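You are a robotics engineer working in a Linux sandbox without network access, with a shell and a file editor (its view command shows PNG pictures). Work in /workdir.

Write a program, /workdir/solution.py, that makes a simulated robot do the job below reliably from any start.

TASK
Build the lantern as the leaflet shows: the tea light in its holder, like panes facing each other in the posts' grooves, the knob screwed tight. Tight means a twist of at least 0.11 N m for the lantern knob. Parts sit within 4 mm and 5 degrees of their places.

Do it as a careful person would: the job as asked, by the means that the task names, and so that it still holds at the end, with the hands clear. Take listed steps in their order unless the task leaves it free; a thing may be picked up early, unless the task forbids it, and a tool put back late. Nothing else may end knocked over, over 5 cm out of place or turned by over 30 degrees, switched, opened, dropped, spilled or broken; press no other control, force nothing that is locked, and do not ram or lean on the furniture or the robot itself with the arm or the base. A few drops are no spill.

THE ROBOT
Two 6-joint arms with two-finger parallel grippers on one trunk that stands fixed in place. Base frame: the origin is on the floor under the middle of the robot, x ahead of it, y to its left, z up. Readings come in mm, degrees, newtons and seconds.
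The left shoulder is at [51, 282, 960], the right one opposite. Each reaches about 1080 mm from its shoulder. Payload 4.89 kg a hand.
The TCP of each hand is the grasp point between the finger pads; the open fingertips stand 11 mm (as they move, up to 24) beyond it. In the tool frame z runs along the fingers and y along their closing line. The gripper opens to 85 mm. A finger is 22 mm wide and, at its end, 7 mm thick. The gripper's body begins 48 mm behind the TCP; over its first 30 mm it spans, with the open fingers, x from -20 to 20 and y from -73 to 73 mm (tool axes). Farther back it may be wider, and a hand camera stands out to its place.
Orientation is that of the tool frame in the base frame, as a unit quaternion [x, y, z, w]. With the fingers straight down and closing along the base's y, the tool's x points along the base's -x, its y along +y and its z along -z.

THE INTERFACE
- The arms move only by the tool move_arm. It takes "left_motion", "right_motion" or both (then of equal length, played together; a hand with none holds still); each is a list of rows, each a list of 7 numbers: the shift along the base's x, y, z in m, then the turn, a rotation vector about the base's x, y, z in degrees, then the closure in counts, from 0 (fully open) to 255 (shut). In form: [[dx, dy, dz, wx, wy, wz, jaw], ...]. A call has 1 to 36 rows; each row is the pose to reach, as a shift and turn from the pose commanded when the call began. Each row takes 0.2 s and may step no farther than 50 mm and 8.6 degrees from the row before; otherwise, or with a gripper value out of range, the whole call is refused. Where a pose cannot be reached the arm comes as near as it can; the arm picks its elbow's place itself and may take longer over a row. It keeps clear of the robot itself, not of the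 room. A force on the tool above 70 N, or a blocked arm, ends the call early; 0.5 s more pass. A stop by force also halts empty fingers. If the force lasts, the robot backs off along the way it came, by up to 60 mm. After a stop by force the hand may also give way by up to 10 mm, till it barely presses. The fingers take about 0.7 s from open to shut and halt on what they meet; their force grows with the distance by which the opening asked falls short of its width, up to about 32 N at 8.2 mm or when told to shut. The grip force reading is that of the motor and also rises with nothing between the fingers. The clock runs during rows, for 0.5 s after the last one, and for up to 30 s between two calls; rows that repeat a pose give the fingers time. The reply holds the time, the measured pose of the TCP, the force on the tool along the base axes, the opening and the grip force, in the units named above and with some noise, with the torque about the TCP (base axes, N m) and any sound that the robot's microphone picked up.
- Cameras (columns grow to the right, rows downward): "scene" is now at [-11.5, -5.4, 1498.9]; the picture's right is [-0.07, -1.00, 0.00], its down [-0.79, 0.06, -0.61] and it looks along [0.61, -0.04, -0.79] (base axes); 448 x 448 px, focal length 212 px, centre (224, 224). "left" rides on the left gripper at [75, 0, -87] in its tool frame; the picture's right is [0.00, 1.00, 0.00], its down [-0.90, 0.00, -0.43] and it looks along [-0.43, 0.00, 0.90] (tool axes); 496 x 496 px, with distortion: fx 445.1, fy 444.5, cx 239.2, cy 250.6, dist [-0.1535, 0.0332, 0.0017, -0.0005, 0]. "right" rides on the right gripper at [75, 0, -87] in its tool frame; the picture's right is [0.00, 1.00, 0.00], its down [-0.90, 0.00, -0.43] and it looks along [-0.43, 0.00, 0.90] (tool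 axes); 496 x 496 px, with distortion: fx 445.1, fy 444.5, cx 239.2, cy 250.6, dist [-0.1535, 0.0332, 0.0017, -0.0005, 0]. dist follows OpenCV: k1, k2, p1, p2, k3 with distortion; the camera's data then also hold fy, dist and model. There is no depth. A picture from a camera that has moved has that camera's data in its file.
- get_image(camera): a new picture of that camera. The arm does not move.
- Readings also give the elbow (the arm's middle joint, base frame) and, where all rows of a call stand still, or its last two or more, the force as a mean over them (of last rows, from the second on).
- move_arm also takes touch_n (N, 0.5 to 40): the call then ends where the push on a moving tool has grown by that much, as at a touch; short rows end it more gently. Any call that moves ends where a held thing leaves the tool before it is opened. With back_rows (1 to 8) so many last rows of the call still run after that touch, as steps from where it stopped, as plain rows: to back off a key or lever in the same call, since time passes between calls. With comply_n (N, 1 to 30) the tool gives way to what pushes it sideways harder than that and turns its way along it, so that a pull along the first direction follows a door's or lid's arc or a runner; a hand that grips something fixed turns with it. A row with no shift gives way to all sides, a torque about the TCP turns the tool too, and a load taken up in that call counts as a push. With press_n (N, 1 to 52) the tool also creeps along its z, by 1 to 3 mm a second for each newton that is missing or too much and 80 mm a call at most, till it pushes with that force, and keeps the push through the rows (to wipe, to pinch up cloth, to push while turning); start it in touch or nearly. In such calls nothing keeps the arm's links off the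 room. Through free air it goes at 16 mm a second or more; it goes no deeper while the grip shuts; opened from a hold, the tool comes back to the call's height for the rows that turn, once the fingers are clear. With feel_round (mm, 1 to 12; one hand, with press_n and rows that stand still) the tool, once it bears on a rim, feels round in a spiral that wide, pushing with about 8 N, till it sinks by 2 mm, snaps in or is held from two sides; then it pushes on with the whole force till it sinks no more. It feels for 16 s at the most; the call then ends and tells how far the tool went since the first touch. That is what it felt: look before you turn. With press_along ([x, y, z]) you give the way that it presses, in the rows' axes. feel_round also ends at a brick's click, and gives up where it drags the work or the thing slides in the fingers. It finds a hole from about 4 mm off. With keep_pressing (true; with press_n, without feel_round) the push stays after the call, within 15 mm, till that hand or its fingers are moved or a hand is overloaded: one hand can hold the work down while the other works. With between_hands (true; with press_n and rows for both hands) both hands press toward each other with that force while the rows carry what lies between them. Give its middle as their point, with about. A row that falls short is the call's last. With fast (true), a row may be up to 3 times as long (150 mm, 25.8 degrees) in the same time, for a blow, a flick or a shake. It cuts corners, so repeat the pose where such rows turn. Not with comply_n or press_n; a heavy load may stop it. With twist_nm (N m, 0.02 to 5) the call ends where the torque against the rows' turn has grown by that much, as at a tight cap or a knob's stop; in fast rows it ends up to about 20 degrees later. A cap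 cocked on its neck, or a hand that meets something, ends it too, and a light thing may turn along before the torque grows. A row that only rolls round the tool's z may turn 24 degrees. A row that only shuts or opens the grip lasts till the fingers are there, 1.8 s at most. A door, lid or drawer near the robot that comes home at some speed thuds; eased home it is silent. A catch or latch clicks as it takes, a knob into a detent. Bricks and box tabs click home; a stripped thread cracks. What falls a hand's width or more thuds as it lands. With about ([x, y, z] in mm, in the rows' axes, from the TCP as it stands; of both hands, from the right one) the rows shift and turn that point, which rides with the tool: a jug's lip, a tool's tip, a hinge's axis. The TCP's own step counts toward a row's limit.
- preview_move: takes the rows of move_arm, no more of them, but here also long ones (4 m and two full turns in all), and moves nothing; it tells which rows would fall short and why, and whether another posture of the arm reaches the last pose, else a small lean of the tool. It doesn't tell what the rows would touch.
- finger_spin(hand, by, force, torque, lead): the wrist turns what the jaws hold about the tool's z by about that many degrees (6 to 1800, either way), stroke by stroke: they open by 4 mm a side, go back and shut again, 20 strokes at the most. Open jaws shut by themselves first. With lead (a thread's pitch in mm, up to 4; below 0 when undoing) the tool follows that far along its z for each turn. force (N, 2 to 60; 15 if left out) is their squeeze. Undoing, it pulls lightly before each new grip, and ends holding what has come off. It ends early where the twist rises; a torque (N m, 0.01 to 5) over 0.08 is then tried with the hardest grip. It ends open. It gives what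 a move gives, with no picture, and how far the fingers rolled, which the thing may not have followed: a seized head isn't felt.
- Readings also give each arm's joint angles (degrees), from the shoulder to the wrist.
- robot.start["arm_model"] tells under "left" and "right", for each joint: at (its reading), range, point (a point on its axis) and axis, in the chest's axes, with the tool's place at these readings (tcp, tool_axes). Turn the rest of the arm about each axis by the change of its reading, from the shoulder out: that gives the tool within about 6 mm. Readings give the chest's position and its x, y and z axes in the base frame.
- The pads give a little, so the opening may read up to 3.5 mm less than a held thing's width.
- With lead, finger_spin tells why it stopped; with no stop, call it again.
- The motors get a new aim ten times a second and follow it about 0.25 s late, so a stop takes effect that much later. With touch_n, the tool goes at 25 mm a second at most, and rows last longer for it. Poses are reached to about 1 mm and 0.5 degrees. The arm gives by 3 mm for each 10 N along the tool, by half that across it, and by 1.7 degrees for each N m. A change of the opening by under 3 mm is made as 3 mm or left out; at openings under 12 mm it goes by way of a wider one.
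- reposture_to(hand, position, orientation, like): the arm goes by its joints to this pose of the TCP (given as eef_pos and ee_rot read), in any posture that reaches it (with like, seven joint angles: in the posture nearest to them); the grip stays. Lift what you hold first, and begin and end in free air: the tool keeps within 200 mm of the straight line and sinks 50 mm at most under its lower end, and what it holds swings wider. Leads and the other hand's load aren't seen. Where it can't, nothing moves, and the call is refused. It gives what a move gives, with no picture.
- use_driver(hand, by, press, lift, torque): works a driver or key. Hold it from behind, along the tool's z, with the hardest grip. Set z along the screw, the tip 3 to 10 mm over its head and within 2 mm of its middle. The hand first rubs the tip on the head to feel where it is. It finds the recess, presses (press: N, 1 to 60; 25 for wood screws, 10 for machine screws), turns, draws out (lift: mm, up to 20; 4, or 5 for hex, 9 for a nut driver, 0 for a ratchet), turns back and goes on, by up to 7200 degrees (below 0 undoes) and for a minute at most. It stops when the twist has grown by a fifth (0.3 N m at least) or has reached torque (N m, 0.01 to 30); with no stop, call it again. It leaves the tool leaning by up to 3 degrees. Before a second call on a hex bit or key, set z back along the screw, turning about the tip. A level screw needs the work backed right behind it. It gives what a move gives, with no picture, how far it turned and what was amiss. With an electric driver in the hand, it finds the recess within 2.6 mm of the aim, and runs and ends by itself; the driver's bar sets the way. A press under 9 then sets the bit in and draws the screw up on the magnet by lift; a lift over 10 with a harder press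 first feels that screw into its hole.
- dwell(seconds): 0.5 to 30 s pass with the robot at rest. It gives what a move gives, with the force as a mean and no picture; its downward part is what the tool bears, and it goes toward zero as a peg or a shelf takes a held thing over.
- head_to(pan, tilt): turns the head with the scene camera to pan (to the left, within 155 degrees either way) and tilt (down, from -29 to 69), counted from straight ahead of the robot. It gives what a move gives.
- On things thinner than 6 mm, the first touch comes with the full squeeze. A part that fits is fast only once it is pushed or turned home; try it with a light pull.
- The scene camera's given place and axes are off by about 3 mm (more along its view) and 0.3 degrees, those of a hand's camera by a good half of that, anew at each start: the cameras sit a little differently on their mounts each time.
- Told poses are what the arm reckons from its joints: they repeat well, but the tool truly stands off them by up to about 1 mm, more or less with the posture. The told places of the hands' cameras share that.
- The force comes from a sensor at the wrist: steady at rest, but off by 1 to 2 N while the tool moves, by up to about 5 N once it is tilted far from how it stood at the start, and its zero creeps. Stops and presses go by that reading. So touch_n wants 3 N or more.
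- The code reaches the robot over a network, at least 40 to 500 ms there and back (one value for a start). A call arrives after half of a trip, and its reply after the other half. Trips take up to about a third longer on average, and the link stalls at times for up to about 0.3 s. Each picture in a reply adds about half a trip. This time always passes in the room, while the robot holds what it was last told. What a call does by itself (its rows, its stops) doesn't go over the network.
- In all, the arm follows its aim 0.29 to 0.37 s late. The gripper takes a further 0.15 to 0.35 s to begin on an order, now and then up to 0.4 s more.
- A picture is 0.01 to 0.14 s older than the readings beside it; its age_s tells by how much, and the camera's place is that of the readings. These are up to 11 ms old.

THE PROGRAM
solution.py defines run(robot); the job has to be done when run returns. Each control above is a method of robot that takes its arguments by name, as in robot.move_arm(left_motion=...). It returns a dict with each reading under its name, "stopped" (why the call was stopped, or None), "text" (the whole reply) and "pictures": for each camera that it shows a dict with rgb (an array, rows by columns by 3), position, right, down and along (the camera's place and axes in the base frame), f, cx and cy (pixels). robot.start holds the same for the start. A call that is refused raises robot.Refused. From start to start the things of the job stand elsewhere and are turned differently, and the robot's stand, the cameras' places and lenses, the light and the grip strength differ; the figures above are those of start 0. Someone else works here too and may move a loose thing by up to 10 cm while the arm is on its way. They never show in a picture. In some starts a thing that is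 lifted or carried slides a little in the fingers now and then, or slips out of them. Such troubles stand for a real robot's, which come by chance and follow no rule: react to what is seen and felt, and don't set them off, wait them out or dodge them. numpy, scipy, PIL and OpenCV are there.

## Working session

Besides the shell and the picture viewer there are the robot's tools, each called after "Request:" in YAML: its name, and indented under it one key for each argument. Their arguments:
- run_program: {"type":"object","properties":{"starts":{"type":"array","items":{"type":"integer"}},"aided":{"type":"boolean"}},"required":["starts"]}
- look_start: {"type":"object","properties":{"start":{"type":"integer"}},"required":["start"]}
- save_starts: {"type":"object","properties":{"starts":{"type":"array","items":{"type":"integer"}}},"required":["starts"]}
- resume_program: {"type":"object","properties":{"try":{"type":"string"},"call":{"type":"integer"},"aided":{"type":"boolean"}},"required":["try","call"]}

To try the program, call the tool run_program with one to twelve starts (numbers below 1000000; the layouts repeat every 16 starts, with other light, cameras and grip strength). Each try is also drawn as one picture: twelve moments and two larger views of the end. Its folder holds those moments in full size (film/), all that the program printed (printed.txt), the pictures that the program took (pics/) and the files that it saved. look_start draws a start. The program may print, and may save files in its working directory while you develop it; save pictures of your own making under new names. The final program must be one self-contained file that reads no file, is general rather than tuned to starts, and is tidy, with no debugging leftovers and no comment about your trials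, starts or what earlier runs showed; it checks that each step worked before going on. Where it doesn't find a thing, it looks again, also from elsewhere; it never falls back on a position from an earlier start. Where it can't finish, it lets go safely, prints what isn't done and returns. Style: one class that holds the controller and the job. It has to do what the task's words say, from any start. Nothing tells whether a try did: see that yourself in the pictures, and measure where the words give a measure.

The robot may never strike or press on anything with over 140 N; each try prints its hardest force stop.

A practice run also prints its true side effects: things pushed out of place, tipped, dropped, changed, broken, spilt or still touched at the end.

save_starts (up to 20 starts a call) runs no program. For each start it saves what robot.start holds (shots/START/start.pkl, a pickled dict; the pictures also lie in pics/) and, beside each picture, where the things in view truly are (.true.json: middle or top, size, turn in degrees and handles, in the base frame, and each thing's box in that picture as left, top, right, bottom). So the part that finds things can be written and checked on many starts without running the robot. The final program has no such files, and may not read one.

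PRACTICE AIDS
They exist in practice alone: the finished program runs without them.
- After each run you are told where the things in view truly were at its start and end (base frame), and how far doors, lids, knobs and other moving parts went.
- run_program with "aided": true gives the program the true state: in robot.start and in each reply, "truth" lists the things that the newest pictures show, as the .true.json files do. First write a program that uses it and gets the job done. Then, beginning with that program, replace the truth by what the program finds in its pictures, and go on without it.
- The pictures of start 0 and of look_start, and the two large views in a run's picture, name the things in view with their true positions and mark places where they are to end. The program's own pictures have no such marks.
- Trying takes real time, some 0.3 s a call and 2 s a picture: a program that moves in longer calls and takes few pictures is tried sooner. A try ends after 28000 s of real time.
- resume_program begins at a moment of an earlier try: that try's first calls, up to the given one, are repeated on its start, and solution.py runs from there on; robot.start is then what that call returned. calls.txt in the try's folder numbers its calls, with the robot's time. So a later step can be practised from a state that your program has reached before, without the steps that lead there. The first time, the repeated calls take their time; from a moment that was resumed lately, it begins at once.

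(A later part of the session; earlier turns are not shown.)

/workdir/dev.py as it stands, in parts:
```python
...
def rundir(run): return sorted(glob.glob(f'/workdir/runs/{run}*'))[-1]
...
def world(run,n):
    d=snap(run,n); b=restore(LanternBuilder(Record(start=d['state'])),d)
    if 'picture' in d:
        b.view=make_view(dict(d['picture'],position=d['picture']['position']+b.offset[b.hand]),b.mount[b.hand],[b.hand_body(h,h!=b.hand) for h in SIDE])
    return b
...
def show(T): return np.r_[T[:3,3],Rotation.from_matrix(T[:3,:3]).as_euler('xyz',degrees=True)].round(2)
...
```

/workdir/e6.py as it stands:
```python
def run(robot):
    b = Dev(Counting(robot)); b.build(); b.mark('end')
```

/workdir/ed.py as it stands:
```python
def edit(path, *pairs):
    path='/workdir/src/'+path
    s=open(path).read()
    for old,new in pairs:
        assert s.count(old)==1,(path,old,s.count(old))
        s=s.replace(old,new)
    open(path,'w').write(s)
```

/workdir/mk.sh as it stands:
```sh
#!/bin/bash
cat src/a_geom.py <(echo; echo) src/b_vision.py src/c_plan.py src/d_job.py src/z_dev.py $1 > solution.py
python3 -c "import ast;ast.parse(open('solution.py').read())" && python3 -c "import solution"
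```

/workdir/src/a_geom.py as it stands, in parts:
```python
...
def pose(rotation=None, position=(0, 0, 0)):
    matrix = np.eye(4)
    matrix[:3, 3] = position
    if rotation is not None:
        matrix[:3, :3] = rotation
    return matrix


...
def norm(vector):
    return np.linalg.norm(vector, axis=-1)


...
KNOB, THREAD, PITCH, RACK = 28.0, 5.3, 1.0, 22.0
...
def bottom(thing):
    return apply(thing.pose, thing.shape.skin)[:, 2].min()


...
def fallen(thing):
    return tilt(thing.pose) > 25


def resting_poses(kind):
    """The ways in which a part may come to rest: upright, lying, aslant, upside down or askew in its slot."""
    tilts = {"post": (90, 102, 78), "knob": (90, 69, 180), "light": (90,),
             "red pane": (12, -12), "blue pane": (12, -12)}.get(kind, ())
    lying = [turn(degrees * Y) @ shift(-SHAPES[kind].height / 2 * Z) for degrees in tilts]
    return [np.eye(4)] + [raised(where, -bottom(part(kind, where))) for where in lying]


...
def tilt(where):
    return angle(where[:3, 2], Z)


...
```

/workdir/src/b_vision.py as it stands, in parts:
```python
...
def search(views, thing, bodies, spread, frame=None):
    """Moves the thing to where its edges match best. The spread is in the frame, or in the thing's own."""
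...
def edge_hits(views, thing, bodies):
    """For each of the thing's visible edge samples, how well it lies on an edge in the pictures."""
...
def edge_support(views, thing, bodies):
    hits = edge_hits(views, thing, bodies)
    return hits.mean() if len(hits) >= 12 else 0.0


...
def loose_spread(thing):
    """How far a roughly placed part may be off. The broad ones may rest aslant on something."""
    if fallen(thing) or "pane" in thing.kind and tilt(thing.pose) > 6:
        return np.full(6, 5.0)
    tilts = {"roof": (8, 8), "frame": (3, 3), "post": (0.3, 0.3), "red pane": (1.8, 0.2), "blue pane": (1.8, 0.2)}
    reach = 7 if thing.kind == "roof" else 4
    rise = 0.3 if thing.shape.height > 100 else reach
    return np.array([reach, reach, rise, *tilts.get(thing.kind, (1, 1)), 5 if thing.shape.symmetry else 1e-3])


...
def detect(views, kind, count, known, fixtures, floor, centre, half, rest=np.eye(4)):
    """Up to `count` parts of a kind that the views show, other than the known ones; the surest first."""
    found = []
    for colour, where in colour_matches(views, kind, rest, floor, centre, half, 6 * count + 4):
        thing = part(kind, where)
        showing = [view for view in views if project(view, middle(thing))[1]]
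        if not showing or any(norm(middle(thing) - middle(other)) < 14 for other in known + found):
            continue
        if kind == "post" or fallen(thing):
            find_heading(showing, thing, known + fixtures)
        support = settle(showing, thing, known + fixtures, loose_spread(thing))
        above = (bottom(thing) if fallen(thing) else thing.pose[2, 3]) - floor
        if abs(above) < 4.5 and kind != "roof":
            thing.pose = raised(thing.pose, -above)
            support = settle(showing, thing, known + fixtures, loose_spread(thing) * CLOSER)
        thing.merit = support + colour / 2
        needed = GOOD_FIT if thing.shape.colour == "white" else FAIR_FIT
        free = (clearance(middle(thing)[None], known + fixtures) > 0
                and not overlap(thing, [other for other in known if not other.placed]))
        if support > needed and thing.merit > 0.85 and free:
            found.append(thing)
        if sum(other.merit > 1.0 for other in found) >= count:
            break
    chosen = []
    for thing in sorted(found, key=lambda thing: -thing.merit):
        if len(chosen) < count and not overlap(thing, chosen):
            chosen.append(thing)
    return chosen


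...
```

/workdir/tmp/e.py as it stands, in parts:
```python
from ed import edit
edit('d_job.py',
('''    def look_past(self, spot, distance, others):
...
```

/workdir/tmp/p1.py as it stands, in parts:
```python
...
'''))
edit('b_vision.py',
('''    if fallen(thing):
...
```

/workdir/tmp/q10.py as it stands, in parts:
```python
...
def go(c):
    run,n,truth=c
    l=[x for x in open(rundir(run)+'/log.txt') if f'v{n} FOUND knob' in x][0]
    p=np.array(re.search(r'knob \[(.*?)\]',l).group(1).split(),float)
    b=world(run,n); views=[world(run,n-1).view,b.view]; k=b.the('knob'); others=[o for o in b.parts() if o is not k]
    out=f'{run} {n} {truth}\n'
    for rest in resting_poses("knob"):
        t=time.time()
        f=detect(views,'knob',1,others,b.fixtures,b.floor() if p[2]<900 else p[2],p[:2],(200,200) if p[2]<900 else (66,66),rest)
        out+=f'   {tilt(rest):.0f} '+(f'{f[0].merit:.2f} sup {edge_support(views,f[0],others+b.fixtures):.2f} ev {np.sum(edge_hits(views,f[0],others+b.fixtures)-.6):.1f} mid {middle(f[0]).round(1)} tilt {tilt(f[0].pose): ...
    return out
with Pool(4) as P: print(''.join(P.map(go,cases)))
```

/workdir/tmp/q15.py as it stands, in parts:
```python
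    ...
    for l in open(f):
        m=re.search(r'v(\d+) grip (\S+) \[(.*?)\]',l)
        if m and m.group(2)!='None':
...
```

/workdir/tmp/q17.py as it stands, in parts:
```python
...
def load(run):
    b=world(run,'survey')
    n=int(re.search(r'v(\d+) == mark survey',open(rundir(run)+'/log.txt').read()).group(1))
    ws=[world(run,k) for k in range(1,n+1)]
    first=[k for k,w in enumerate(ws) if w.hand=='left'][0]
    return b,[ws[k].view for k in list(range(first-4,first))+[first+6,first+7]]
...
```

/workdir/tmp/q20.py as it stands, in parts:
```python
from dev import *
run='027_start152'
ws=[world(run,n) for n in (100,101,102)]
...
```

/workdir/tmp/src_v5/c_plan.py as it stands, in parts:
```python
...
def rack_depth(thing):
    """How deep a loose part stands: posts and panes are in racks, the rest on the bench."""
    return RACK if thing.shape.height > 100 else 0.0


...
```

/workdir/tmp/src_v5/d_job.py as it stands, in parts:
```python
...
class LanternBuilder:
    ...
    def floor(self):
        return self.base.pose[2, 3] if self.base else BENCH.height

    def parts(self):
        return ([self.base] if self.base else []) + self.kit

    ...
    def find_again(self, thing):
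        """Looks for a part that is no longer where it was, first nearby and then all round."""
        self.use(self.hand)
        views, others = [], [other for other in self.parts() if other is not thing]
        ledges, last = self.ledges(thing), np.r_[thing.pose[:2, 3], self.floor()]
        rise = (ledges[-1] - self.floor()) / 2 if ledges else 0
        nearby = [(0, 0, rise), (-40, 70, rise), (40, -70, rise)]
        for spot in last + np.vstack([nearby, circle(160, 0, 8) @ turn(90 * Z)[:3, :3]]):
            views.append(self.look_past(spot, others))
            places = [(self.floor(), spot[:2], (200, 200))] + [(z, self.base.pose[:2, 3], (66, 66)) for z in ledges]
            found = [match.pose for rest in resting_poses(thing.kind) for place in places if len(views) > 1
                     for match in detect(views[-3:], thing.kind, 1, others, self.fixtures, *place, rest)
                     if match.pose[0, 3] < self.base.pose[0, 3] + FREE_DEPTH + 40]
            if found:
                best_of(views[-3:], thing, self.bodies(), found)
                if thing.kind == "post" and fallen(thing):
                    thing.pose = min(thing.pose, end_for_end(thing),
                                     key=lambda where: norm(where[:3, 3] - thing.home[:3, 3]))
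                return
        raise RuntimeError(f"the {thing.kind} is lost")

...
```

```bash
cd /workdir && cat > tmp/p2.py <<'E'
from ed import edit
edit('b_vision.py',
('''(bottom(thing) if fallen(thing) else thing.pose[2, 3]) - floor''','''(bottom(thing) if tilt(rest) else thing.pose[2, 3]) - floor'''))
edit('d_job.py',
('''            places = [(self.floor(), spot[:2], (200, 200))] + [(z, self.base.pose[:2, 3], (66, 66)) for z in ledges]
            found = [match.pose for rest in resting_poses(thing.kind) for place in places if len(views) > 1
''','''            places = [(self.floor(), spot[:2], (200, 200))] + perches
            found = [match.pose for rest in resting_poses(thing.kind) for place in places if len(views) > 1
'''),
('''        nearby = [(0, 0, rise), (-40, 70, rise), (40, -70, rise)]
''','''        nearby = [(0, 0, rise), (-40, 70, rise), (40, -70, rise)]
        perches = [(z, self.base.pose[:2, 3], (66, 66)) for z in ledges]
        if rack_depth(thing):
            perches.append((self.floor() + rack_depth(thing), thing.home[:2, 3], (40, 40)))
'''))
E
./r.sh tmp/p2.py
cat > tmp/q21.py <<'E'
from dev import *
import re
from multiprocessing import Pool
cases=[('027_start152',101,'blue pane'),('027_start152',102,'blue pane')]
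for f in sorted(glob.glob('runs/02*/log.txt'))+sorted(glob.glob('runs/01[4-9]*/log.txt')):
    for l in open(f):
        m=re.search(r'v(\d+) FOUND (post|red pane|blue pane)',l)
        if m: cases.append((f.split('/')[1],int(m.group(1)),m.group(2)))
def go(c):
    run,n,kind=c
    b=world(run,n); views=[world(run,n-1).view,b.view]
    ls=[x for x in open(rundir(run)+'/log.txt') if f'v{n} FOUND' in x]
    if ls:
        p=np.array(re.search(kind+r' \[(.*?)\]',ls[0]).group(1).split(),float); mv=np.array(re.search(r'moved \[(.*?)\]',ls[0]).group(1).split(),float)
        k=min((t for t in b.kit if t.kind==kind),key=lambda t:norm(t.pose[:3,3]-(p[:3]-mv)))
    else: k=max((t for t in b.kit if t.kind==kind),key=lambda t:t.pose[2,3]); p=None
    others=[o for o in b.parts() if o is not k]
    out=f'{run} {n} {kind} was {p} home {k.home[:3,3].round(1)}\n'
    for place in [(b.floor(),k.pose[:2,3],(200,200)),(b.floor()+RACK,k.home[:2,3],(40,40))]:
      for rest in resting_poses(kind):
        t=time.time()
        f=detect(views,kind,1,others,b.fixtures,*place,rest)
        if f: out+=f'   {place[0]-b.floor():.0f} {tilt(rest):.0f} '+(f'{f[0].merit:.2f} sup {edge_support(views,f[0],others+b.fixtures):.2f} ev {np.sum(edge_hits(views,f[0],others+b.fixtures)-.6):.1f} {show(f[0].pose)} tilt {tilt(f[0].pose):.0f}')+f' {time.time()-t:.1f}s\n'
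    return out
with Pool(2) as P: print(''.join(P.map(go,cases)))
E
time ./r.sh tmp/q21.py
```

```text
027_start152 101 blue pane was None home [865.7  50.  769.3]
   0 12 1.08 sup 0.89 ev 113.6 [864.98  44.05 778.79  -3.23  12.3   88.81] tilt 13 2.0s
027_start152 102 blue pane was None home [865.7  50.  769.3]
   0 0 0.95 sup 0.81 ev 16.5 [981.17 184.35 769.38  -3.6   -0.02  36.06] tilt 4 5.0s
   0 12 1.11 sup 0.91 ev 120.6 [865.41  44.33 778.63  -3.29  12.25  88.91] tilt 13 2.1s
020_start92 37 post was [796.59 -38.96 777.25  83.54 -88.85  92.78] home [655.5 109.6 768.6]
   0 90 1.12 sup 0.89 ev 86.8 [931.05 -47.69 777.81 -90.9  -88.34  87.2 ] tilt 90 1.3s
   0 102 1.13 sup 0.93 ev 86.2 [796.5  -38.95 777.71  78.71 -88.92  97.65] tilt 90 1.7s
   0 78 1.17 sup 0.93 ev 89.7 [931.24 -47.6  777.64  90.1   -1.15 -93.68] tilt 90 1.4s
020_start92 42 post was [ 680.69   39.93  777.32 -117.99  -89.84  -71.13] home [655.5 109.6 768.6]
   0 90 1.17 sup 0.99 ev 103.6 [813.86  18.32 777.55  90.06   0.15 -99.2 ] tilt 90 1.4s
   0 102 1.15 sup 0.99 ev 102.8 [813.86  18.3  777.59  90.07   0.18 -99.21] tilt 90 1.5s
   0 78 1.15 sup 0.99 ev 102.8 [813.89  18.36 777.48  90.01   0.16 -99.17] tilt 90 1.4s
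022_start92 57 post was [713.5   17.97 768.48  -0.03   0.09 137.33] home [655.3 164.5 768.5]
   0 0 1.21 sup 0.95 ev 132.1 [713.5   17.99 768.47  -0.03   0.08 137.32] tilt 0 1.9s
   0 78 0.88 sup 0.74 ev 17.8 [ 915.65 -248.88  800.92  -97.53    0.31  -10.86] tilt 98 0.9s
026_start137 90 blue pane was [714.92 149.7  769.15  -0.95   0.08  89.65] home [714.9 149.6 769.2]
   0 0 1.24 sup 0.99 ev 123.2 [714.93 149.67 769.15  -0.95   0.1   89.64] tilt 1 1.7s
   0 12 1.12 sup 0.90 ev 98.0 [716.13 149.27 774.22  -2.87   0.67  89.42] tilt 3 1.4s
027_start136 145 red pane was [863.63  49.83 769.07   1.44   0.16  89.48] home [864.7  50.  769. ]
   0 0 1.29 sup 0.96 ev 128.0 [863.49  49.75 769.07   1.51   0.22  89.44] tilt 2 1.5s
   0 12 1.15 sup 0.96 ev 128.6 [863.25  49.58 769.32   1.53   0.28  89.34] tilt 2 2.3s
   0 12 1.15 sup 0.96 ev 129.2 [863.22  49.55 769.27   1.58   0.31  89.33] tilt 2 1.6s
014_start49 133 red pane was [925.38   0.89 769.15   1.84   0.01  90.65] home [928.9   1.7 769.1]
   0 0 1.07 sup 0.82 ev 47.5 [925.68   0.71 769.15   1.67   0.1   90.6 ] tilt 2 1.7s
   0 12 0.88 sup 0.64 ev 5.4 [963.28   8.84 781.59   0.45  16.6  147.61] tilt 17 4.8s
   0 12 0.92 sup 0.75 ev 35.4 [924.65   2.02 776.71   4.75  -2.3   89.72] tilt 5 4.4s
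014_start49 137 red pane was [925.53   0.75 769.14   1.77   0.04  90.61] home [928.9   1.7 769.1]
   0 0 1.06 sup 0.82 ev 48.1 [925.58   0.72 769.15   1.73   0.07  90.58] tilt 2 2.1s
   0 12 0.86 sup 0.69 ev 19.9 [924.93   1.51 777.89   5.23  -2.22  89.56] tilt 6 4.6s
014_start49 141 red pane was [925.25   1.01 769.15   1.78   0.01  90.73] home [928.9   1.7 769.1]
   0 0 1.05 sup 0.81 ev 45.7 [925.29   0.96 769.15   1.77   0.03  90.72] tilt 2 1.8s
   0 12 0.86 sup 0.70 ev 21.7 [923.58   2.8  771.34   4.8   -2.73  90.26] tilt 6 3.9s
014_start49 145 red pane was [925.56   0.81 769.16   1.65   0.12  90.68] home [928.9   1.7 769.1]
   0 0 1.05 sup 0.82 ev 47.7 [925.55   0.79 769.14   1.66   0.14  90.68] tilt 2 1.4s
015_start65 123 red pane was [924.38  -1.05 769.25   1.76  -0.01  90.32] home [930.6  -1.  769.3]
   0 0 1.10 sup 0.84 ev 57.3 [924.46  -1.1  769.25   1.71   0.02  90.3 ] tilt 2 2.2s
   0 12 1.02 sup 0.84 ev 57.0 [924.43  -1.08 769.34   1.7    0.02  90.33] tilt 2 2.1s
016_start64 2 post was [692.24  14.2  778.38 -90.2   10.23 122.85] home [654.9 164.7 768.9]
   0 90 1.35 sup 0.99 ev 69.8 [578.52 -58.63 778.97 -91.5   83.81 -58.55] tilt 90 1.2s
   0 102 1.34 sup 1.00 ev 52.2 [578.57 -58.77 779.68 -92.88  81.96 -59.97] tilt 90 1.5s
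   0 78 1.32 sup 1.00 ev 62.0 [578.51 -58.64 779.19 -91.95  83.43 -59.02] tilt 90 1.4s
017_start81 161 red pane was [924.03  -0.77 768.53   0.44  -0.21  91.18] home [925.4  -2.4 768.6]
   0 0 1.19 sup 0.90 ev 102.5 [924.31  -0.94 768.53   0.3   -0.11  91.12] tilt 0 2.2s
   0 12 1.10 sup 0.90 ev 102.3 [924.42  -1.   768.59   0.22  -0.07  91.09] tilt 0 2.1s
   0 12 1.09 sup 0.90 ev 102.2 [924.33  -0.95 768.62   0.26  -0.1   91.12] tilt 0 1.8s
017_start81 200 red pane was [924.69  -0.58 768.53  -0.79  -0.06  90.88] home [924.7  -2.5 768.5]
   0 0 1.19 sup 0.91 ev 103.3 [924.52  -0.48 768.52  -0.7   -0.12  90.92] tilt 1 1.8s
   0 12 1.09 sup 0.90 ev 102.4 [924.71  -0.59 768.56  -0.81  -0.05  90.88] tilt 1 1.7s
   0 12 0.92 sup 0.73 ev 48.5 [925.47  -1.17 777.78  -1.1    0.21  90.77] tilt 1 2.4s
017_start82 46 post was [ 759.8    32.61  768.13    0.11    0.03 -132.23] home [703.7 110.2 768.1]
   0 0 1.23 sup 0.94 ev 115.1 [ 759.83   32.62  768.13    0.11    0.04 -132.16] tilt 0 2.1s
017_start88 81 post was [751.   -85.07 768.93  -0.04  -0.13 -88.26] home [757.  168.6 768.9]
   0 0 1.20 sup 0.93 ev 82.9 [750.98 -85.08 768.94  -0.05  -0.12 -88.23] tilt 0 1.4s

real	1m51.693s
user	3m37.429s
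sys	0m0.435s
```

```bash
cd /workdir && ./mk.sh e6.py && python -c "import ast;ast.parse(open('solution.py').read())"
```

```text
(no output)
```

Request:
run_program:
  starts: [152,161,163,164,165,166,167,168,169,170,171,173]

```text
start 152: the program ran to its end; ended at 1004 s after 438 calls; force stops 0; side effects: none; picture: runs/028_start152/film.png
truly, at the start (base frame, mm): tea light holder middle [696.0, -102.0, 776.0], turned 121.0 degrees; battery tea light middle [845.0, -285.0, 790.0], turned -90.0 degrees; lantern post middle [755.0, 5.0, 836.0], turned 0.0 degrees; lantern post middle [755.0, 60.0, 836.0], turned -90.0 degrees; lantern post middle [755.0, 115.0, 836.0], turned 180.0 degrees; lantern post middle [755.0, 170.0, 836.0], turned -90.0 degrees; berry pane middle [866.0, 185.0, 821.0], turned -90.0 degrees; blue flower pane middle [866.0, 50.0, 821.0], turned -90.0 degrees; berry pane middle [926.0, 50.0, 821.0], turned -90.0 degrees; blue flower pane middle [926.0, 185.0, 821.0], turned -90.0 degrees; lantern top frame middle [757.0, -405.0, 777.0], turned -90.0 degrees; lantern roof middle [990.0, -401.0, 803.0], turned -78.0 degrees; lantern knob middle [932.0, -77.0, 783.0], turned -180.0 degrees; 34 mm flat brush middle [878.0, 552.0, 774.0], turned -155.0 degrees; lantern base middle [830.0, -150.0, 783.0], turned -90.0 degrees
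truly, at the end (base frame, mm): battery tea light middle [829.0, -151.0, 817.0], turned -91.0 degrees; lantern post middle [780.0, -201.0, 842.0], turned 0.0 degrees; lantern post middle [780.0, -100.0, 842.0], turned -90.0 degrees; lantern post middle [880.0, -200.0, 842.0], turned 89.0 degrees; lantern post middle [880.0, -100.0, 842.0], turned -180.0 degrees; berry pane middle [789.0, 37.0, 788.0], turned -90.0 degrees; blue flower pane middle [830.0, -200.0, 845.0], turned -180.0 degrees; berry pane middle [926.0, 50.0, 821.0], turned -90.0 degrees; lantern top frame middle [757.0, -405.0, 777.0], turned -90.0 degrees; lantern roof middle [990.0, -401.0, 803.0], turned -78.0 degrees; lantern knob middle [695.0, -103.0, 783.0], turned -179.0 degrees
truly, parts that move: drying box door turns from 0 (shut) to 110 (open) degrees: 0 at the start, 0 to 0 on the way, 0 at the end
Starting on the red pane again: a part slipped out of the fingers.
Starting on the red pane again: the fingers missed the red pane.
Starting on the red pane again: the red pane is not where it was.
Starting on the red pane again: the red pane is not where it was.
Starting on the red pane again: the red pane is not where it was.
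Starting on the red pane again: the fingers missed the red pane.
Starting on the red pane again: the red pane is not where it was.
Stopped, as the red pane could not be set in. Not done: the panes, the top frame, the roof, the knob, tightening the knob.

start 161: the program ran to its end; ended at 1077 s after 491 calls; force stops 0; side effects: none; picture: runs/028_start161/film.png
truly, at the start (base frame, mm): tea light holder middle [765.0, -335.0, 776.0], turned -90.0 degrees; battery tea light middle [845.0, -335.0, 790.0], turned -90.0 degrees; lantern post middle [755.0, -45.0, 836.0], turned 0.0 degrees; lantern post middle [755.0, 10.0, 836.0], turned -90.0 degrees; lantern post middle [755.0, 65.0, 836.0], turned -180.0 degrees; lantern post middle [755.0, 120.0, 836.0], turned -90.0 degrees; berry pane middle [866.0, 135.0, 821.0], turned -90.0 degrees; blue flower pane middle [866.0, 0.0, 821.0], turned -90.0 degrees; berry pane middle [926.0, 0.0, 821.0], turned -90.0 degrees; blue flower pane middle [926.0, 135.0, 821.0], turned -90.0 degrees; lantern top frame middle [757.0, -455.0, 777.0], turned -90.0 degrees; lantern roof middle [925.0, -455.0, 803.0], turned -90.0 degrees; lantern knob middle [975.0, -349.0, 783.0], turned -122.0 degrees
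truly, at the end (base frame, mm): lantern post middle [779.0, -249.0, 842.0], turned -1.0 degrees; lantern post middle [781.0, -149.0, 842.0], turned -91.0 degrees; lantern post middle [879.0, -251.0, 842.0], turned 89.0 degrees; lantern post middle [881.0, -151.0, 842.0], turned 179.0 degrees; berry pane middle [831.0, -150.0, 845.0], turned -1.0 degrees; berry pane middle [829.0, -250.0, 845.0], turned 179.0 degrees; blue flower pane middle [780.0, -198.0, 845.0], turned -91.0 degrees; lantern top frame middle [830.0, -200.0, 908.0], turned -91.0 degrees; lantern roof middle [830.0, -200.0, 943.0], turned -92.0 degrees; lantern knob middle [830.0, -200.0, 981.0], turned -125.0 degrees
truly, parts that move: drying box door turns from 0 (shut) to 110 (open) degrees: 0 at the start, 0 to 0 on the way, 0 at the end; drying box knob turns from -35 (shut) to 35 (open) degrees: -35 at the start, -35 to -35 on the way, -35 at the end
The lantern is built.

start 163: the program ran to its end; ended at 994 s after 484 calls; force stops 0; side effects: none; picture: runs/028_start163/film.png
truly, at the start (base frame, mm): tea light holder middle [715.0, -40.0, 776.0], turned 136.0 degrees; battery tea light middle [745.0, -285.0, 790.0], turned -90.0 degrees; lantern post middle [655.0, 5.0, 836.0], turned 0.0 degrees; lantern post middle [655.0, 60.0, 836.0], turned -90.0 degrees; lantern post middle [655.0, 115.0, 836.0], turned 180.0 degrees; lantern post middle [655.0, 170.0, 836.0], turned -90.0 degrees; berry pane middle [766.0, 185.0, 821.0], turned -90.0 degrees; blue flower pane middle [766.0, 50.0, 821.0], turned -90.0 degrees; berry pane middle [826.0, 50.0, 821.0], turned -90.0 degrees; blue flower pane middle [826.0, 185.0, 821.0], turned -90.0 degrees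; lantern top frame middle [657.0, -405.0, 777.0], turned -90.0 degrees; lantern roof middle [934.0, -410.0, 799.0], turned 46.0 degrees; lantern knob middle [837.0, -128.0, 783.0], turned -146.0 degrees; lantern base middle [730.0, -150.0, 783.0], turned -90.0 degrees; 34 mm flat brush middle [778.0, 552.0, 774.0], turned -155.0 degrees; lantern work board middle [735.0, -150.0, 775.0], turned -90.0 degrees
truly, at the end (base frame, mm): lantern post middle [680.0, -200.0, 842.0], turned 0.0 degrees; lantern post middle [780.0, -100.0, 842.0], turned 179.0 degrees; lantern post middle [680.0, -100.0, 842.0], turned -90.0 degrees; berry pane middle [730.0, -100.0, 845.0], turned 0.0 degrees; blue flower pane middle [680.0, -150.0, 845.0], turned -90.0 degrees; lantern top frame middle [730.0, -150.0, 908.0], turned -91.0 degrees; lantern roof middle [730.0, -150.0, 943.0], turned 89.0 degrees; lantern knob middle [730.0, -150.0, 981.0], turned 121.0 degrees
truly, parts that move: drying box door turns from 0 (shut) to 110 (open) degrees: 0 at the start, 0 to 0 on the way, 0 at the end; drying box knob turns from -35 (shut) to 35 (open) degrees: -35 at the start, -35 to -35 on the way, -35 at the end
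The lantern is built.

start 164: the program ran to its end; ended at 1282 s after 684 calls; force stops 0; side effects: none; picture: runs/028_start164/film.png
truly, at the start (base frame, mm): tea light holder middle [615.0, -135.0, 776.0], turned -90.0 degrees; battery tea light middle [544.0, 86.0, 790.0], turned -80.0 degrees; lantern post middle [605.0, 155.0, 836.0], turned 0.0 degrees; lantern post middle [605.0, 210.0, 836.0], turned -90.0 degrees; lantern post middle [605.0, 265.0, 836.0], turned 180.0 degrees; lantern post middle [605.0, 320.0, 836.0], turned -90.0 degrees; berry pane middle [716.0, 335.0, 821.0], turned -90.0 degrees; blue flower pane middle [716.0, 200.0, 821.0], turned -90.0 degrees; berry pane middle [776.0, 200.0, 821.0], turned -90.0 degrees; blue flower pane middle [776.0, 335.0, 821.0], turned -90.0 degrees; lantern top frame middle [607.0, -255.0, 777.0], turned -90.0 degrees; lantern roof middle [850.0, -322.0, 803.0], turned 83.0 degrees; lantern knob middle [886.0, -145.0, 774.0], turned -61.0 degrees; lantern base middle [680.0, 0.0, 783.0], turned -90.0 degrees; lantern work board middle [685.0, 0.0, 775.0], turned -90.0 degrees
truly, at the end (base frame, mm): lantern post middle [629.0, -50.0, 842.0], turned -1.0 degrees; lantern post middle [731.0, 49.0, 843.0], turned 179.0 degrees; lantern post middle [631.0, 51.0, 842.0], turned -91.0 degrees; berry pane middle [682.0, 50.0, 845.0], turned 179.0 degrees; blue flower pane middle [630.0, 0.0, 845.0], turned -90.0 degrees; lantern top frame middle [680.0, 0.0, 909.0], turned -91.0 degrees; lantern roof middle [680.0, 0.0, 943.0], turned 88.0 degrees; lantern knob middle [680.0, 0.0, 981.0], turned -64.0 degrees
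truly, parts that move: drying box door turns from 0 (shut) to 110 (open) degrees: 0 at the start, 0 to 0 on the way, 0 at the end; drying box knob turns from -35 (shut) to 35 (open) degrees: -35 at the start, -35 to -35 on the way, -35 at the end
Starting on the holder again: a part slipped out of the fingers.
Starting on the holder again: the holder would not go in.
The lantern is built.

start 165: the program ran to its end; ended at 1039 s after 484 calls; force stops 0; side effects: none; picture: runs/028_start165/film.png
truly, at the start (base frame, mm): tea light holder middle [615.0, -235.0, 776.0], turned -90.0 degrees; battery tea light middle [565.0, 7.0, 790.0], turned -55.0 degrees; lantern post middle [605.0, 55.0, 836.0], turned 0.0 degrees; lantern post middle [605.0, 110.0, 836.0], turned -90.0 degrees; lantern post middle [605.0, 165.0, 836.0], turned 180.0 degrees; lantern post middle [605.0, 220.0, 836.0], turned -90.0 degrees; berry pane middle [716.0, 235.0, 821.0], turned -90.0 degrees; blue flower pane middle [716.0, 100.0, 821.0], turned -90.0 degrees; berry pane middle [776.0, 100.0, 821.0], turned -90.0 degrees; blue flower pane middle [776.0, 235.0, 821.0], turned -90.0 degrees; lantern top frame middle [607.0, -355.0, 777.0], turned -90.0 degrees; lantern roof middle [775.0, -355.0, 803.0], turned -90.0 degrees; lantern knob middle [861.0, -236.0, 774.0], turned 108.0 degrees; lantern work board middle [685.0, -100.0, 775.0], turned -90.0 degrees; lantern base middle [680.0, -100.0, 783.0], turned -90.0 degrees
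truly, at the end (base frame, mm): lantern post middle [630.0, -150.0, 842.0], turned -1.0 degrees; lantern post middle [730.0, -51.0, 842.0], turned 179.0 degrees; lantern post middle [631.0, -50.0, 842.0], turned -91.0 degrees; berry pane middle [680.0, -150.0, 845.0], turned 0.0 degrees; berry pane middle [681.0, -50.0, 845.0], turned 0.0 degrees; blue flower pane middle [630.0, -100.0, 845.0], turned -90.0 degrees; lantern top frame middle [680.0, -100.0, 908.0], turned -91.0 degrees; lantern roof middle [680.0, -100.0, 943.0], turned -90.0 degrees; lantern knob middle [680.0, -100.0, 981.0], turned 122.0 degrees
truly, parts that move: drying box door turns from 0 (shut) to 110 (open) degrees: 0 at the start, 0 to 0 on the way, 0 at the end; drying box knob turns from -35 (shut) to 35 (open) degrees: -35 at the start, -35 to -35 on the way, -35 at the end
Starting on the holder again: the holder is not where it was.
The lantern is built.

start 166: the program ran to its end; ended at 1068 s after 471 calls; force stops 0; side effects: none; picture: runs/028_start166/film.png
truly, at the start (base frame, mm): tea light holder middle [715.0, -235.0, 776.0], turned -90.0 degrees; battery tea light middle [795.0, -235.0, 790.0], turned -90.0 degrees; lantern post middle [705.0, 55.0, 836.0], turned 0.0 degrees; lantern post middle [705.0, 110.0, 836.0], turned -90.0 degrees; lantern post middle [705.0, 165.0, 836.0], turned 180.0 degrees; lantern post middle [705.0, 220.0, 836.0], turned -90.0 degrees; berry pane middle [816.0, 235.0, 821.0], turned -90.0 degrees; blue flower pane middle [816.0, 100.0, 821.0], turned -90.0 degrees; berry pane middle [876.0, 100.0, 821.0], turned -90.0 degrees; blue flower pane middle [876.0, 235.0, 821.0], turned -90.0 degrees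; lantern top frame middle [707.0, -355.0, 777.0], turned -90.0 degrees; lantern roof middle [958.0, -422.0, 802.0], turned 98.0 degrees; lantern knob middle [976.0, -246.0, 774.0], turned -112.0 degrees; lantern base middle [780.0, -100.0, 783.0], turned -90.0 degrees; lantern work board middle [785.0, -100.0, 775.0], turned -90.0 degrees
truly, at the end (base frame, mm): lantern post middle [729.0, -149.0, 842.0], turned -2.0 degrees; lantern post middle [831.0, -51.0, 842.0], turned 178.0 degrees; lantern post middle [731.0, -49.0, 842.0], turned -91.0 degrees; berry pane middle [781.0, -50.0, 845.0], turned -1.0 degrees; blue flower pane middle [730.0, -99.0, 845.0], turned -91.0 degrees; lantern top frame middle [780.0, -100.0, 908.0], turned -92.0 degrees; lantern roof middle [780.0, -100.0, 943.0], turned 88.0 degrees; lantern knob middle [780.0, -100.0, 981.0], turned -114.0 degrees
truly, parts that move: drying box door turns from 0 (shut) to 110 (open) degrees: 0 at the start, 0 to 0 on the way, 0 at the end; drying box knob turns from -35 (shut) to 35 (open) degrees: -35 at the start, -35 to -35 on the way, -35 at the end
The lantern is built.

start 167: the program ran to its end; ended at 1271 s after 500 calls; force stops 0; side effects: none; picture: runs/028_start167/film.png
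truly, at the start (base frame, mm): tea light holder middle [655.0, 53.0, 776.0], turned -83.0 degrees; battery tea light middle [803.0, 107.0, 790.0], turned 143.0 degrees; lantern post middle [705.0, 155.0, 836.0], turned 0.0 degrees; lantern post middle [705.0, 210.0, 836.0], turned -90.0 degrees; lantern post middle [705.0, 265.0, 836.0], turned 180.0 degrees; lantern post middle [705.0, 320.0, 836.0], turned -90.0 degrees; berry pane middle [816.0, 335.0, 821.0], turned -90.0 degrees; blue flower pane middle [816.0, 200.0, 821.0], turned -90.0 degrees; berry pane middle [876.0, 200.0, 821.0], turned -90.0 degrees; blue flower pane middle [876.0, 335.0, 821.0], turned -90.0 degrees; lantern top frame middle [707.0, -255.0, 777.0], turned -90.0 degrees; lantern roof middle [947.0, -208.0, 803.0], turned -176.0 degrees; lantern knob middle [939.0, 2.0, 783.0], turned -117.0 degrees; lantern base middle [780.0, 0.0, 783.0], turned -90.0 degrees; lantern work board middle [785.0, 0.0, 775.0], turned -90.0 degrees
truly, at the end (base frame, mm): lantern post middle [729.0, -50.0, 842.0], turned 0.0 degrees; lantern post middle [731.0, 50.0, 842.0], turned -91.0 degrees; berry pane middle [730.0, 1.0, 845.0], turned -90.0 degrees; lantern top frame middle [780.0, 0.0, 908.0], turned -1.0 degrees; lantern roof middle [780.0, 0.0, 943.0], turned 179.0 degrees; lantern knob middle [780.0, 0.0, 981.0], turned -118.0 degrees
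truly, parts that move: drying box door turns from 0 (shut) to 110 (open) degrees: 0 at the start, 0 to 0 on the way, 0 at the end
The lantern is built.

start 168: the program ran to its end; ended at 673 s after 334 calls; force stops 0; side effects: none; picture: runs/028_start168/film.png
truly, at the start (base frame, mm): tea light holder middle [696.0, -102.0, 776.0], turned 121.0 degrees; battery tea light middle [845.0, -285.0, 790.0], turned -90.0 degrees; lantern post middle [755.0, 5.0, 836.0], turned 0.0 degrees; lantern post middle [755.0, 60.0, 836.0], turned -90.0 degrees; lantern post middle [755.0, 115.0, 836.0], turned 180.0 degrees; lantern post middle [755.0, 170.0, 836.0], turned -90.0 degrees; berry pane middle [866.0, 185.0, 821.0], turned -90.0 degrees; blue flower pane middle [866.0, 50.0, 821.0], turned -90.0 degrees; berry pane middle [926.0, 50.0, 821.0], turned -90.0 degrees; blue flower pane middle [926.0, 185.0, 821.0], turned -90.0 degrees; lantern top frame middle [757.0, -405.0, 777.0], turned -90.0 degrees; lantern roof middle [990.0, -401.0, 803.0], turned -78.0 degrees; lantern knob middle [932.0, -77.0, 783.0], turned -180.0 degrees; 34 mm flat brush middle [878.0, 552.0, 774.0], turned -155.0 degrees; lantern base middle [830.0, -150.0, 783.0], turned -90.0 degrees
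truly, at the end (base frame, mm): tea light holder middle [830.0, -150.0, 800.0], turned 121.0 degrees; battery tea light middle [830.0, -150.0, 817.0], turned -90.0 degrees; lantern post middle [780.0, -201.0, 842.0], turned 0.0 degrees; lantern post middle [780.0, -100.0, 842.0], turned -90.0 degrees; lantern post middle [880.0, -200.0, 842.0], turned 90.0 degrees; lantern post middle [880.0, -100.0, 842.0], turned 180.0 degrees; berry pane middle [705.0, -64.0, 787.0], turned -85.0 degrees; blue flower pane middle [880.0, -150.0, 845.0], turned -90.0 degrees; berry pane middle [926.0, 50.0, 821.0], turned -90.0 degrees; blue flower pane middle [926.0, 185.0, 821.0], turned -90.0 degrees; lantern top frame middle [757.0, -405.0, 777.0], turned -90.0 degrees; lantern roof middle [990.0, -401.0, 803.0], turned -78.0 degrees; lantern knob middle [696.0, -103.0, 783.0], turned -179.0 degrees
truly, parts that move: drying box door turns from 0 (shut) to 110 (open) degrees: 0 at the start, 0 to 0 on the way, 0 at the end
Starting on the red pane again: a part slipped out of the fingers.
Starting on the red pane again: the red pane is not where it was.
Starting on the red pane again: the fingers missed the red pane.
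Stopped, as the red pane is out of reach. Not done: the panes, the top frame, the roof, the knob, tightening the knob.

start 169: the program ran to its end; ended at 986 s after 494 calls; force stops 0; side effects: none; picture: runs/028_start169/film.png
truly, at the start (base frame, mm): tea light holder middle [660.0, 60.0, 776.0], turned 77.0 degrees; battery tea light middle [695.0, -185.0, 790.0], turned -90.0 degrees; lantern post middle [605.0, 105.0, 836.0], turned 0.0 degrees; lantern post middle [605.0, 160.0, 836.0], turned -90.0 degrees; lantern post middle [605.0, 215.0, 836.0], turned 180.0 degrees; lantern post middle [605.0, 270.0, 836.0], turned -90.0 degrees; berry pane middle [716.0, 285.0, 821.0], turned -90.0 degrees; blue flower pane middle [716.0, 150.0, 821.0], turned -90.0 degrees; berry pane middle [776.0, 150.0, 821.0], turned -90.0 degrees; blue flower pane middle [776.0, 285.0, 821.0], turned -90.0 degrees; lantern top frame middle [607.0, -305.0, 777.0], turned -90.0 degrees; lantern roof middle [869.0, -247.0, 800.0], turned -79.0 degrees; lantern knob middle [799.0, -43.0, 783.0], turned -141.0 degrees; lantern base middle [680.0, -50.0, 783.0], turned -90.0 degrees; 34 mm flat brush middle [728.0, 652.0, 774.0], turned -155.0 degrees; lantern work board middle [685.0, -50.0, 775.0], turned -90.0 degrees
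truly, at the end (base frame, mm): lantern post middle [630.0, -100.0, 842.0], turned -1.0 degrees; lantern post middle [730.0, 0.0, 842.0], turned 179.0 degrees; lantern post middle [730.0, -100.0, 842.0], turned 89.0 degrees; lantern post middle [630.0, 1.0, 842.0], turned -90.0 degrees; berry pane middle [680.0, -100.0, 845.0], turned -180.0 degrees; berry pane middle [679.0, 0.0, 845.0], turned 0.0 degrees; blue flower pane middle [630.0, -50.0, 845.0], turned -90.0 degrees; lantern top frame middle [680.0, -50.0, 908.0], turned -90.0 degrees; lantern roof middle [680.0, -50.0, 943.0], turned -91.0 degrees; lantern knob middle [680.0, -50.0, 981.0], turned 112.0 degrees
truly, parts that move: drying box door turns from 0 (shut) to 110 (open) degrees: 0 at the start, 0 to 0 on the way, 0 at the end; drying box knob turns from -35 (shut) to 35 (open) degrees: -35 at the start, -35 to -35 on the way, -35 at the end
Starting on the knob again: the knob is not where it was.
Starting on the knob again: a part slipped out of the fingers.
The lantern is built.

start 170: the program ran to its end; ended at 976 s after 493 calls; force stops 0; side effects: none; picture: runs/028_start170/film.png
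truly, at the start (base frame, mm): tea light holder middle [715.0, -185.0, 776.0], turned -90.0 degrees; battery tea light middle [639.0, -5.0, 790.0], turned 156.0 degrees; lantern post middle [705.0, 105.0, 836.0], turned 0.0 degrees; lantern post middle [705.0, 160.0, 836.0], turned -90.0 degrees; lantern post middle [705.0, 215.0, 836.0], turned 180.0 degrees; lantern post middle [705.0, 270.0, 836.0], turned -90.0 degrees; berry pane middle [816.0, 285.0, 821.0], turned -90.0 degrees; blue flower pane middle [816.0, 150.0, 821.0], turned -90.0 degrees; berry pane middle [876.0, 150.0, 821.0], turned -90.0 degrees; blue flower pane middle [876.0, 285.0, 821.0], turned -90.0 degrees; lantern top frame middle [707.0, -305.0, 777.0], turned -90.0 degrees; lantern roof middle [875.0, -305.0, 803.0], turned -90.0 degrees; lantern knob middle [910.0, -134.0, 783.0], turned 149.0 degrees; lantern base middle [780.0, -50.0, 783.0], turned -90.0 degrees; lantern work board middle [785.0, -50.0, 775.0], turned -90.0 degrees
truly, at the end (base frame, mm): lantern post middle [729.0, -99.0, 842.0], turned -2.0 degrees; lantern post middle [731.0, 1.0, 842.0], turned -92.0 degrees; lantern post middle [831.0, -1.0, 842.0], turned 178.0 degrees; berry pane middle [730.0, -49.0, 845.0], turned -91.0 degrees; blue flower pane middle [781.0, 0.0, 845.0], turned -1.0 degrees; blue flower pane middle [779.0, -100.0, 845.0], turned -1.0 degrees; lantern top frame middle [780.0, -50.0, 908.0], turned -91.0 degrees; lantern roof middle [780.0, -51.0, 943.0], turned -92.0 degrees; lantern knob middle [780.0, -51.0, 981.0], turned 72.0 degrees
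truly, parts that move: drying box door turns from 0 (shut) to 110 (open) degrees: 0 at the start, 0 to 0 on the way, 0 at the end; drying box knob turns from -35 (shut) to 35 (open) degrees: -35 at the start, -35 to -35 on the way, -35 at the end
Starting on the post again: a part slipped out of the fingers.
The lantern is built.

start 171: the program ran to its end; ended at 1062 s after 472 calls; force stops 0; side effects: none; picture: runs/028_start171/film.png
truly, at the start (base frame, mm): tea light holder middle [665.0, -235.0, 776.0], turned -90.0 degrees; battery tea light middle [626.0, -46.0, 790.0], turned -64.0 degrees; lantern post middle [655.0, 55.0, 836.0], turned 0.0 degrees; lantern post middle [655.0, 110.0, 836.0], turned -90.0 degrees; lantern post middle [655.0, 165.0, 836.0], turned 180.0 degrees; lantern post middle [655.0, 220.0, 836.0], turned -90.0 degrees; berry pane middle [766.0, 235.0, 821.0], turned -90.0 degrees; blue flower pane middle [766.0, 100.0, 821.0], turned -90.0 degrees; berry pane middle [826.0, 100.0, 821.0], turned -90.0 degrees; blue flower pane middle [826.0, 235.0, 821.0], turned -90.0 degrees; lantern top frame middle [657.0, -355.0, 777.0], turned -90.0 degrees; lantern roof middle [897.0, -400.0, 803.0], turned -157.0 degrees; lantern knob middle [894.0, -92.0, 783.0], turned 131.0 degrees; lantern base middle [730.0, -100.0, 783.0], turned -90.0 degrees; lantern work board middle [735.0, -100.0, 775.0], turned -90.0 degrees
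truly, at the end (base frame, mm): lantern post middle [679.0, -149.0, 842.0], turned -1.0 degrees; lantern post middle [780.0, -51.0, 842.0], turned 179.0 degrees; lantern post middle [681.0, -49.0, 842.0], turned -90.0 degrees; berry pane middle [730.0, -50.0, 845.0], turned 0.0 degrees; blue flower pane middle [680.0, -99.0, 845.0], turned -91.0 degrees; lantern top frame middle [730.0, -100.0, 908.0], turned -91.0 degrees; lantern roof middle [730.0, -100.0, 943.0], turned 179.0 degrees; lantern knob middle [730.0, -100.0, 981.0], turned 85.0 degrees
truly, parts that move: drying box door turns from 0 (shut) to 110 (open) degrees: 0 at the start, 0 to 0 on the way, 0 at the end; drying box knob turns from -35 (shut) to 35 (open) degrees: -35 at the start, -35 to -35 on the way, -35 at the end
The lantern is built.

start 173: the program ran to its end; ended at 470 s after 199 calls; force stops 0; side effects: lantern post2 on the floor; picture: runs/028_start173/film.png
truly, at the start (base frame, mm): tea light holder middle [715.0, -135.0, 776.0], turned -90.0 degrees; battery tea light middle [863.0, 111.0, 790.0], turned -88.0 degrees; lantern post middle [705.0, 155.0, 836.0], turned 0.0 degrees; lantern post middle [705.0, 210.0, 836.0], turned -90.0 degrees; lantern post middle [705.0, 265.0, 836.0], turned 180.0 degrees; lantern post middle [705.0, 320.0, 836.0], turned -90.0 degrees; berry pane middle [816.0, 335.0, 821.0], turned -90.0 degrees; blue flower pane middle [816.0, 200.0, 821.0], turned -90.0 degrees; berry pane middle [876.0, 200.0, 821.0], turned -90.0 degrees; blue flower pane middle [876.0, 335.0, 821.0], turned -90.0 degrees; lantern top frame middle [707.0, -255.0, 777.0], turned -90.0 degrees; lantern roof middle [961.0, -244.0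, 802.0], turned 75.0 degrees; lantern knob middle [926.0, -65.0, 783.0], turned 3.0 degrees; lantern base middle [780.0, 0.0, 783.0], turned -90.0 degrees; lantern work board middle [785.0, 0.0, 775.0], turned -90.0 degrees
truly, at the end (base frame, mm): battery tea light middle [780.0, 0.0, 817.0], turned -41.0 degrees; lantern post middle [705.0, 155.0, 836.0], turned 0.0 degrees; lantern post middle [705.0, 210.0, 836.0], turned -90.0 degrees; lantern post middle [482.0, 260.0, 9.0], turned -150.0 degrees; lantern post middle [705.0, 320.0, 836.0], turned -90.0 degrees; berry pane middle [816.0, 335.0, 821.0], turned -90.0 degrees; blue flower pane middle [816.0, 200.0, 821.0], turned -90.0 degrees; berry pane middle [876.0, 200.0, 821.0], turned -90.0 degrees; blue flower pane middle [876.0, 335.0, 821.0], turned -90.0 degrees; lantern top frame middle [707.0, -255.0, 777.0], turned -90.0 degrees; lantern roof middle [961.0, -244.0, 801.0], turned 75.0 degrees; lantern knob middle [715.0, -136.0, 783.0], turned 3.0 degrees
truly, parts that move: drying box door turns from 0 (shut) to 110 (open) degrees: 0 at the start, 0 to 0 on the way, 0 at the end
Starting on the post again: a part slipped out of the fingers.
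Starting on the post again: the post is not where it was.
Stopped, as the post is lost. Not done: the posts, the panes, the top frame, the roof, the knob, tightening the knob.
```

```bash
cd /workdir && for s in 152 168 173; do echo "--- $s"; grep -n -A14 -B3 -m1 "left the tool" runs/028_start$s/log.txt | cut -c1-190; done
```

```text
--- 152
107-[600] c313 v120 sight red pane 1.0 [ 0.57 -0.43  0.   -0.06 -0.04 -0.01]
108-[604] c316 v121 sight red pane 1.0 [-0.45  0.12  0.    0.13 -0.04 -0.02]
109-[608] c318 v121 gap 2.8 29.0 [864.3, 190.8, 902.4]
110:   !! 319 stopped in row 11 (left hand): the held thing left the tool; the commanded pose is now the measured one ['heard: thud']
111-[611] c319 v121 MISHAP RuntimeError: a part slipped out of the fingers 0.0 [802.4, -53.1, 1036.8]
112-[611] c319 v121 == mark mishap319 real 1248
113-[656] c332 v126 FOUND red pane [732.08  21.53 775.05  -3.23   8.51  88.31] moved [ -71.56   81.11 -163.17]
114-[656] c332 v126 placed red pane 0.56 [172.07  48.28 -18.39  -3.23   8.51  -1.74]
115-[656] c332 v126 == mark take332 real 1343
116-[656] c332 v126 plan red pane right 5 [ 726.92   36.33  873.   -176.77   -8.51  -91.69] [ 780.5  -150.51  793.44    0.      0.     90.05]
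117-[677] c337 v127 sight red pane 0.87 [ 1.62  6.66 -0.02  1.01 -2.53  1.3 ]
118-[679] c339 v128 sight red pane 0.64 [ 1.03  2.26 -0.05 -0.04 -0.79  0.1 ]
119-[684] c342 v129 sight red pane 0.58 [-1.67  1.58 -0.03  1.95 -0.06  1.97]
120-[686] c343 v129 gap 0.0 26.3 [733.8, 29.9, 873.9]
121-[686] c343 v129 MISHAP RuntimeError: the fingers missed the red pane 0.0 [733.8, 29.9, 873.9]
122-[686] c343 v129 == mark mishap343 real 1382
123-[740] c358 v135 FOUND red pane [977.27 140.   769.44  -0.02  -0.09  47.32] moved [244.21 107.97  -5.51]
124-[740] c358 v135 placed red pane 0.31 [ 290.35 -197.01  -24.     -0.02   -0.09  -42.73]
--- 168
96-[525] c283 v109 sight red pane 0.66 [ 1.   -0.51  0.    0.06  0.03  1.13]
97-[529] c286 v110 sight red pane 0.72 [ 0.22 -0.88  0.   -0.02  0.02 -0.06]
98-[533] c288 v110 gap 2.8 23.1 [860.6, 189.6, 902.9]
99:   !! 290 stopped in row 4 (left hand): the held thing left the tool; the commanded pose is now the measured one ['heard: thud']
100-[539] c290 v110 MISHAP RuntimeError: a part slipped out of the fingers 0.0 [824.2, -73.5, 1037.6]
101-[539] c290 v110 == mark mishap290 real 1052
102-[587] c304 v115 FOUND red pane [987.21 -21.15 779.51  -2.51   4.23 150.99] moved [ 159.26   49.54 -158.37]
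103-[587] c304 v115 placed red pane 0.32 [-157.8   -78.38  -13.21   -2.51    4.23  -29.13]
104-[587] c304 v115 == mark take304 real 1149
105-[587] c304 v115 plan red pane left 62 [982.83 -23.47 874.42 176.51  44.18 148.75] [ 829.57  -99.87  792.72    0.      0.   -179.88]
106-[601] c307 v116 sight red pane 0.29 [0. 0. 0. 0. 0. 0.]
107-[601] c307 v116 gap 26.4 0.0 [989.7, -24.0, 972.1]
108-[601] c307 v116 MISHAP RuntimeError: the red pane is not where it was 26.4 [989.7, -24.0, 972.1]
109-[601] c307 v116 == mark mishap307 real 1165
110-[611] c313 v118 FOUND red pane [754.36 -69.39 768.71   2.86   0.03  88.68] moved [-232.85  -48.24  -10.8 ]
111-[611] c313 v118 placed red pane 0.29 [ 75.15 -30.64 -24.01   2.86   0.03 -91.44]
112-[611] c313 v118 == mark take313 real 1190
113-[611] c313 v118 plan red pane right 14 [ 759.35  -66.91  867.61 -177.12    8.02   89.08] [ 829.57  -99.87  792.72    0.      0.   -179.88]
--- 173
40-[271] c142 v54 sight post 0.98 [ -0.11  -0.22   0.    -0.13  -0.08 359.68]
41-[276] c145 v55 sight post 0.97 [-0.56  0.33 -0.01  0.03 -0.06 -1.4 ]
42-[279] c147 v55 gap 18.0 22.5 [704.7, 264.4, 928.0]
43:   !! 148 stopped in row 5 (left hand): the held thing left the tool; the commanded pose is now the measured one []
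44-[281] c148 v55 MISHAP RuntimeError: a part slipped out of the fingers 0.0 [710.3, 256.8, 1052.5]
45-[281] c148 v55 == mark mishap148 real 512
46-   !! 149 None ['heard: thud']
47-[358] c169 v64 FOUND post [ 507.28  405.13  818.8  -113.91    0.39   -1.93] moved [-203.16  147.02 -109.18]
48-[358] c169 v64 placed post 0.06 [ 323.79 -354.09   44.11 -113.88    0.41  178.27]
49-[358] c169 v64 == mark take169 real 667
50-[358] c169 v64 plan post left 71 [510.51 506.47 791.02 178.6  -73.9  -90.59] [829.82  49.87 774.99   0.02   0.02 179.8 ]
51-[379] c172 v65 sight post 0.59 [-10.82 -11.64  -7.46   6.67   5.74   2.  ]
52-[380] c174 v66 sight post 0.26 [0. 0. 0. 0. 0. 0.]
53-[380] c174 v66 gap 33.6 0.0 [493.0, 498.0, 872.0]
54-[380] c174 v66 MISHAP RuntimeError: the post is not where it was 33.6 [493.0, 498.0, 872.0]
55-[380] c174 v66 == mark mishap174 real 692
56-[470] c199 v77 == mark end real 867
```

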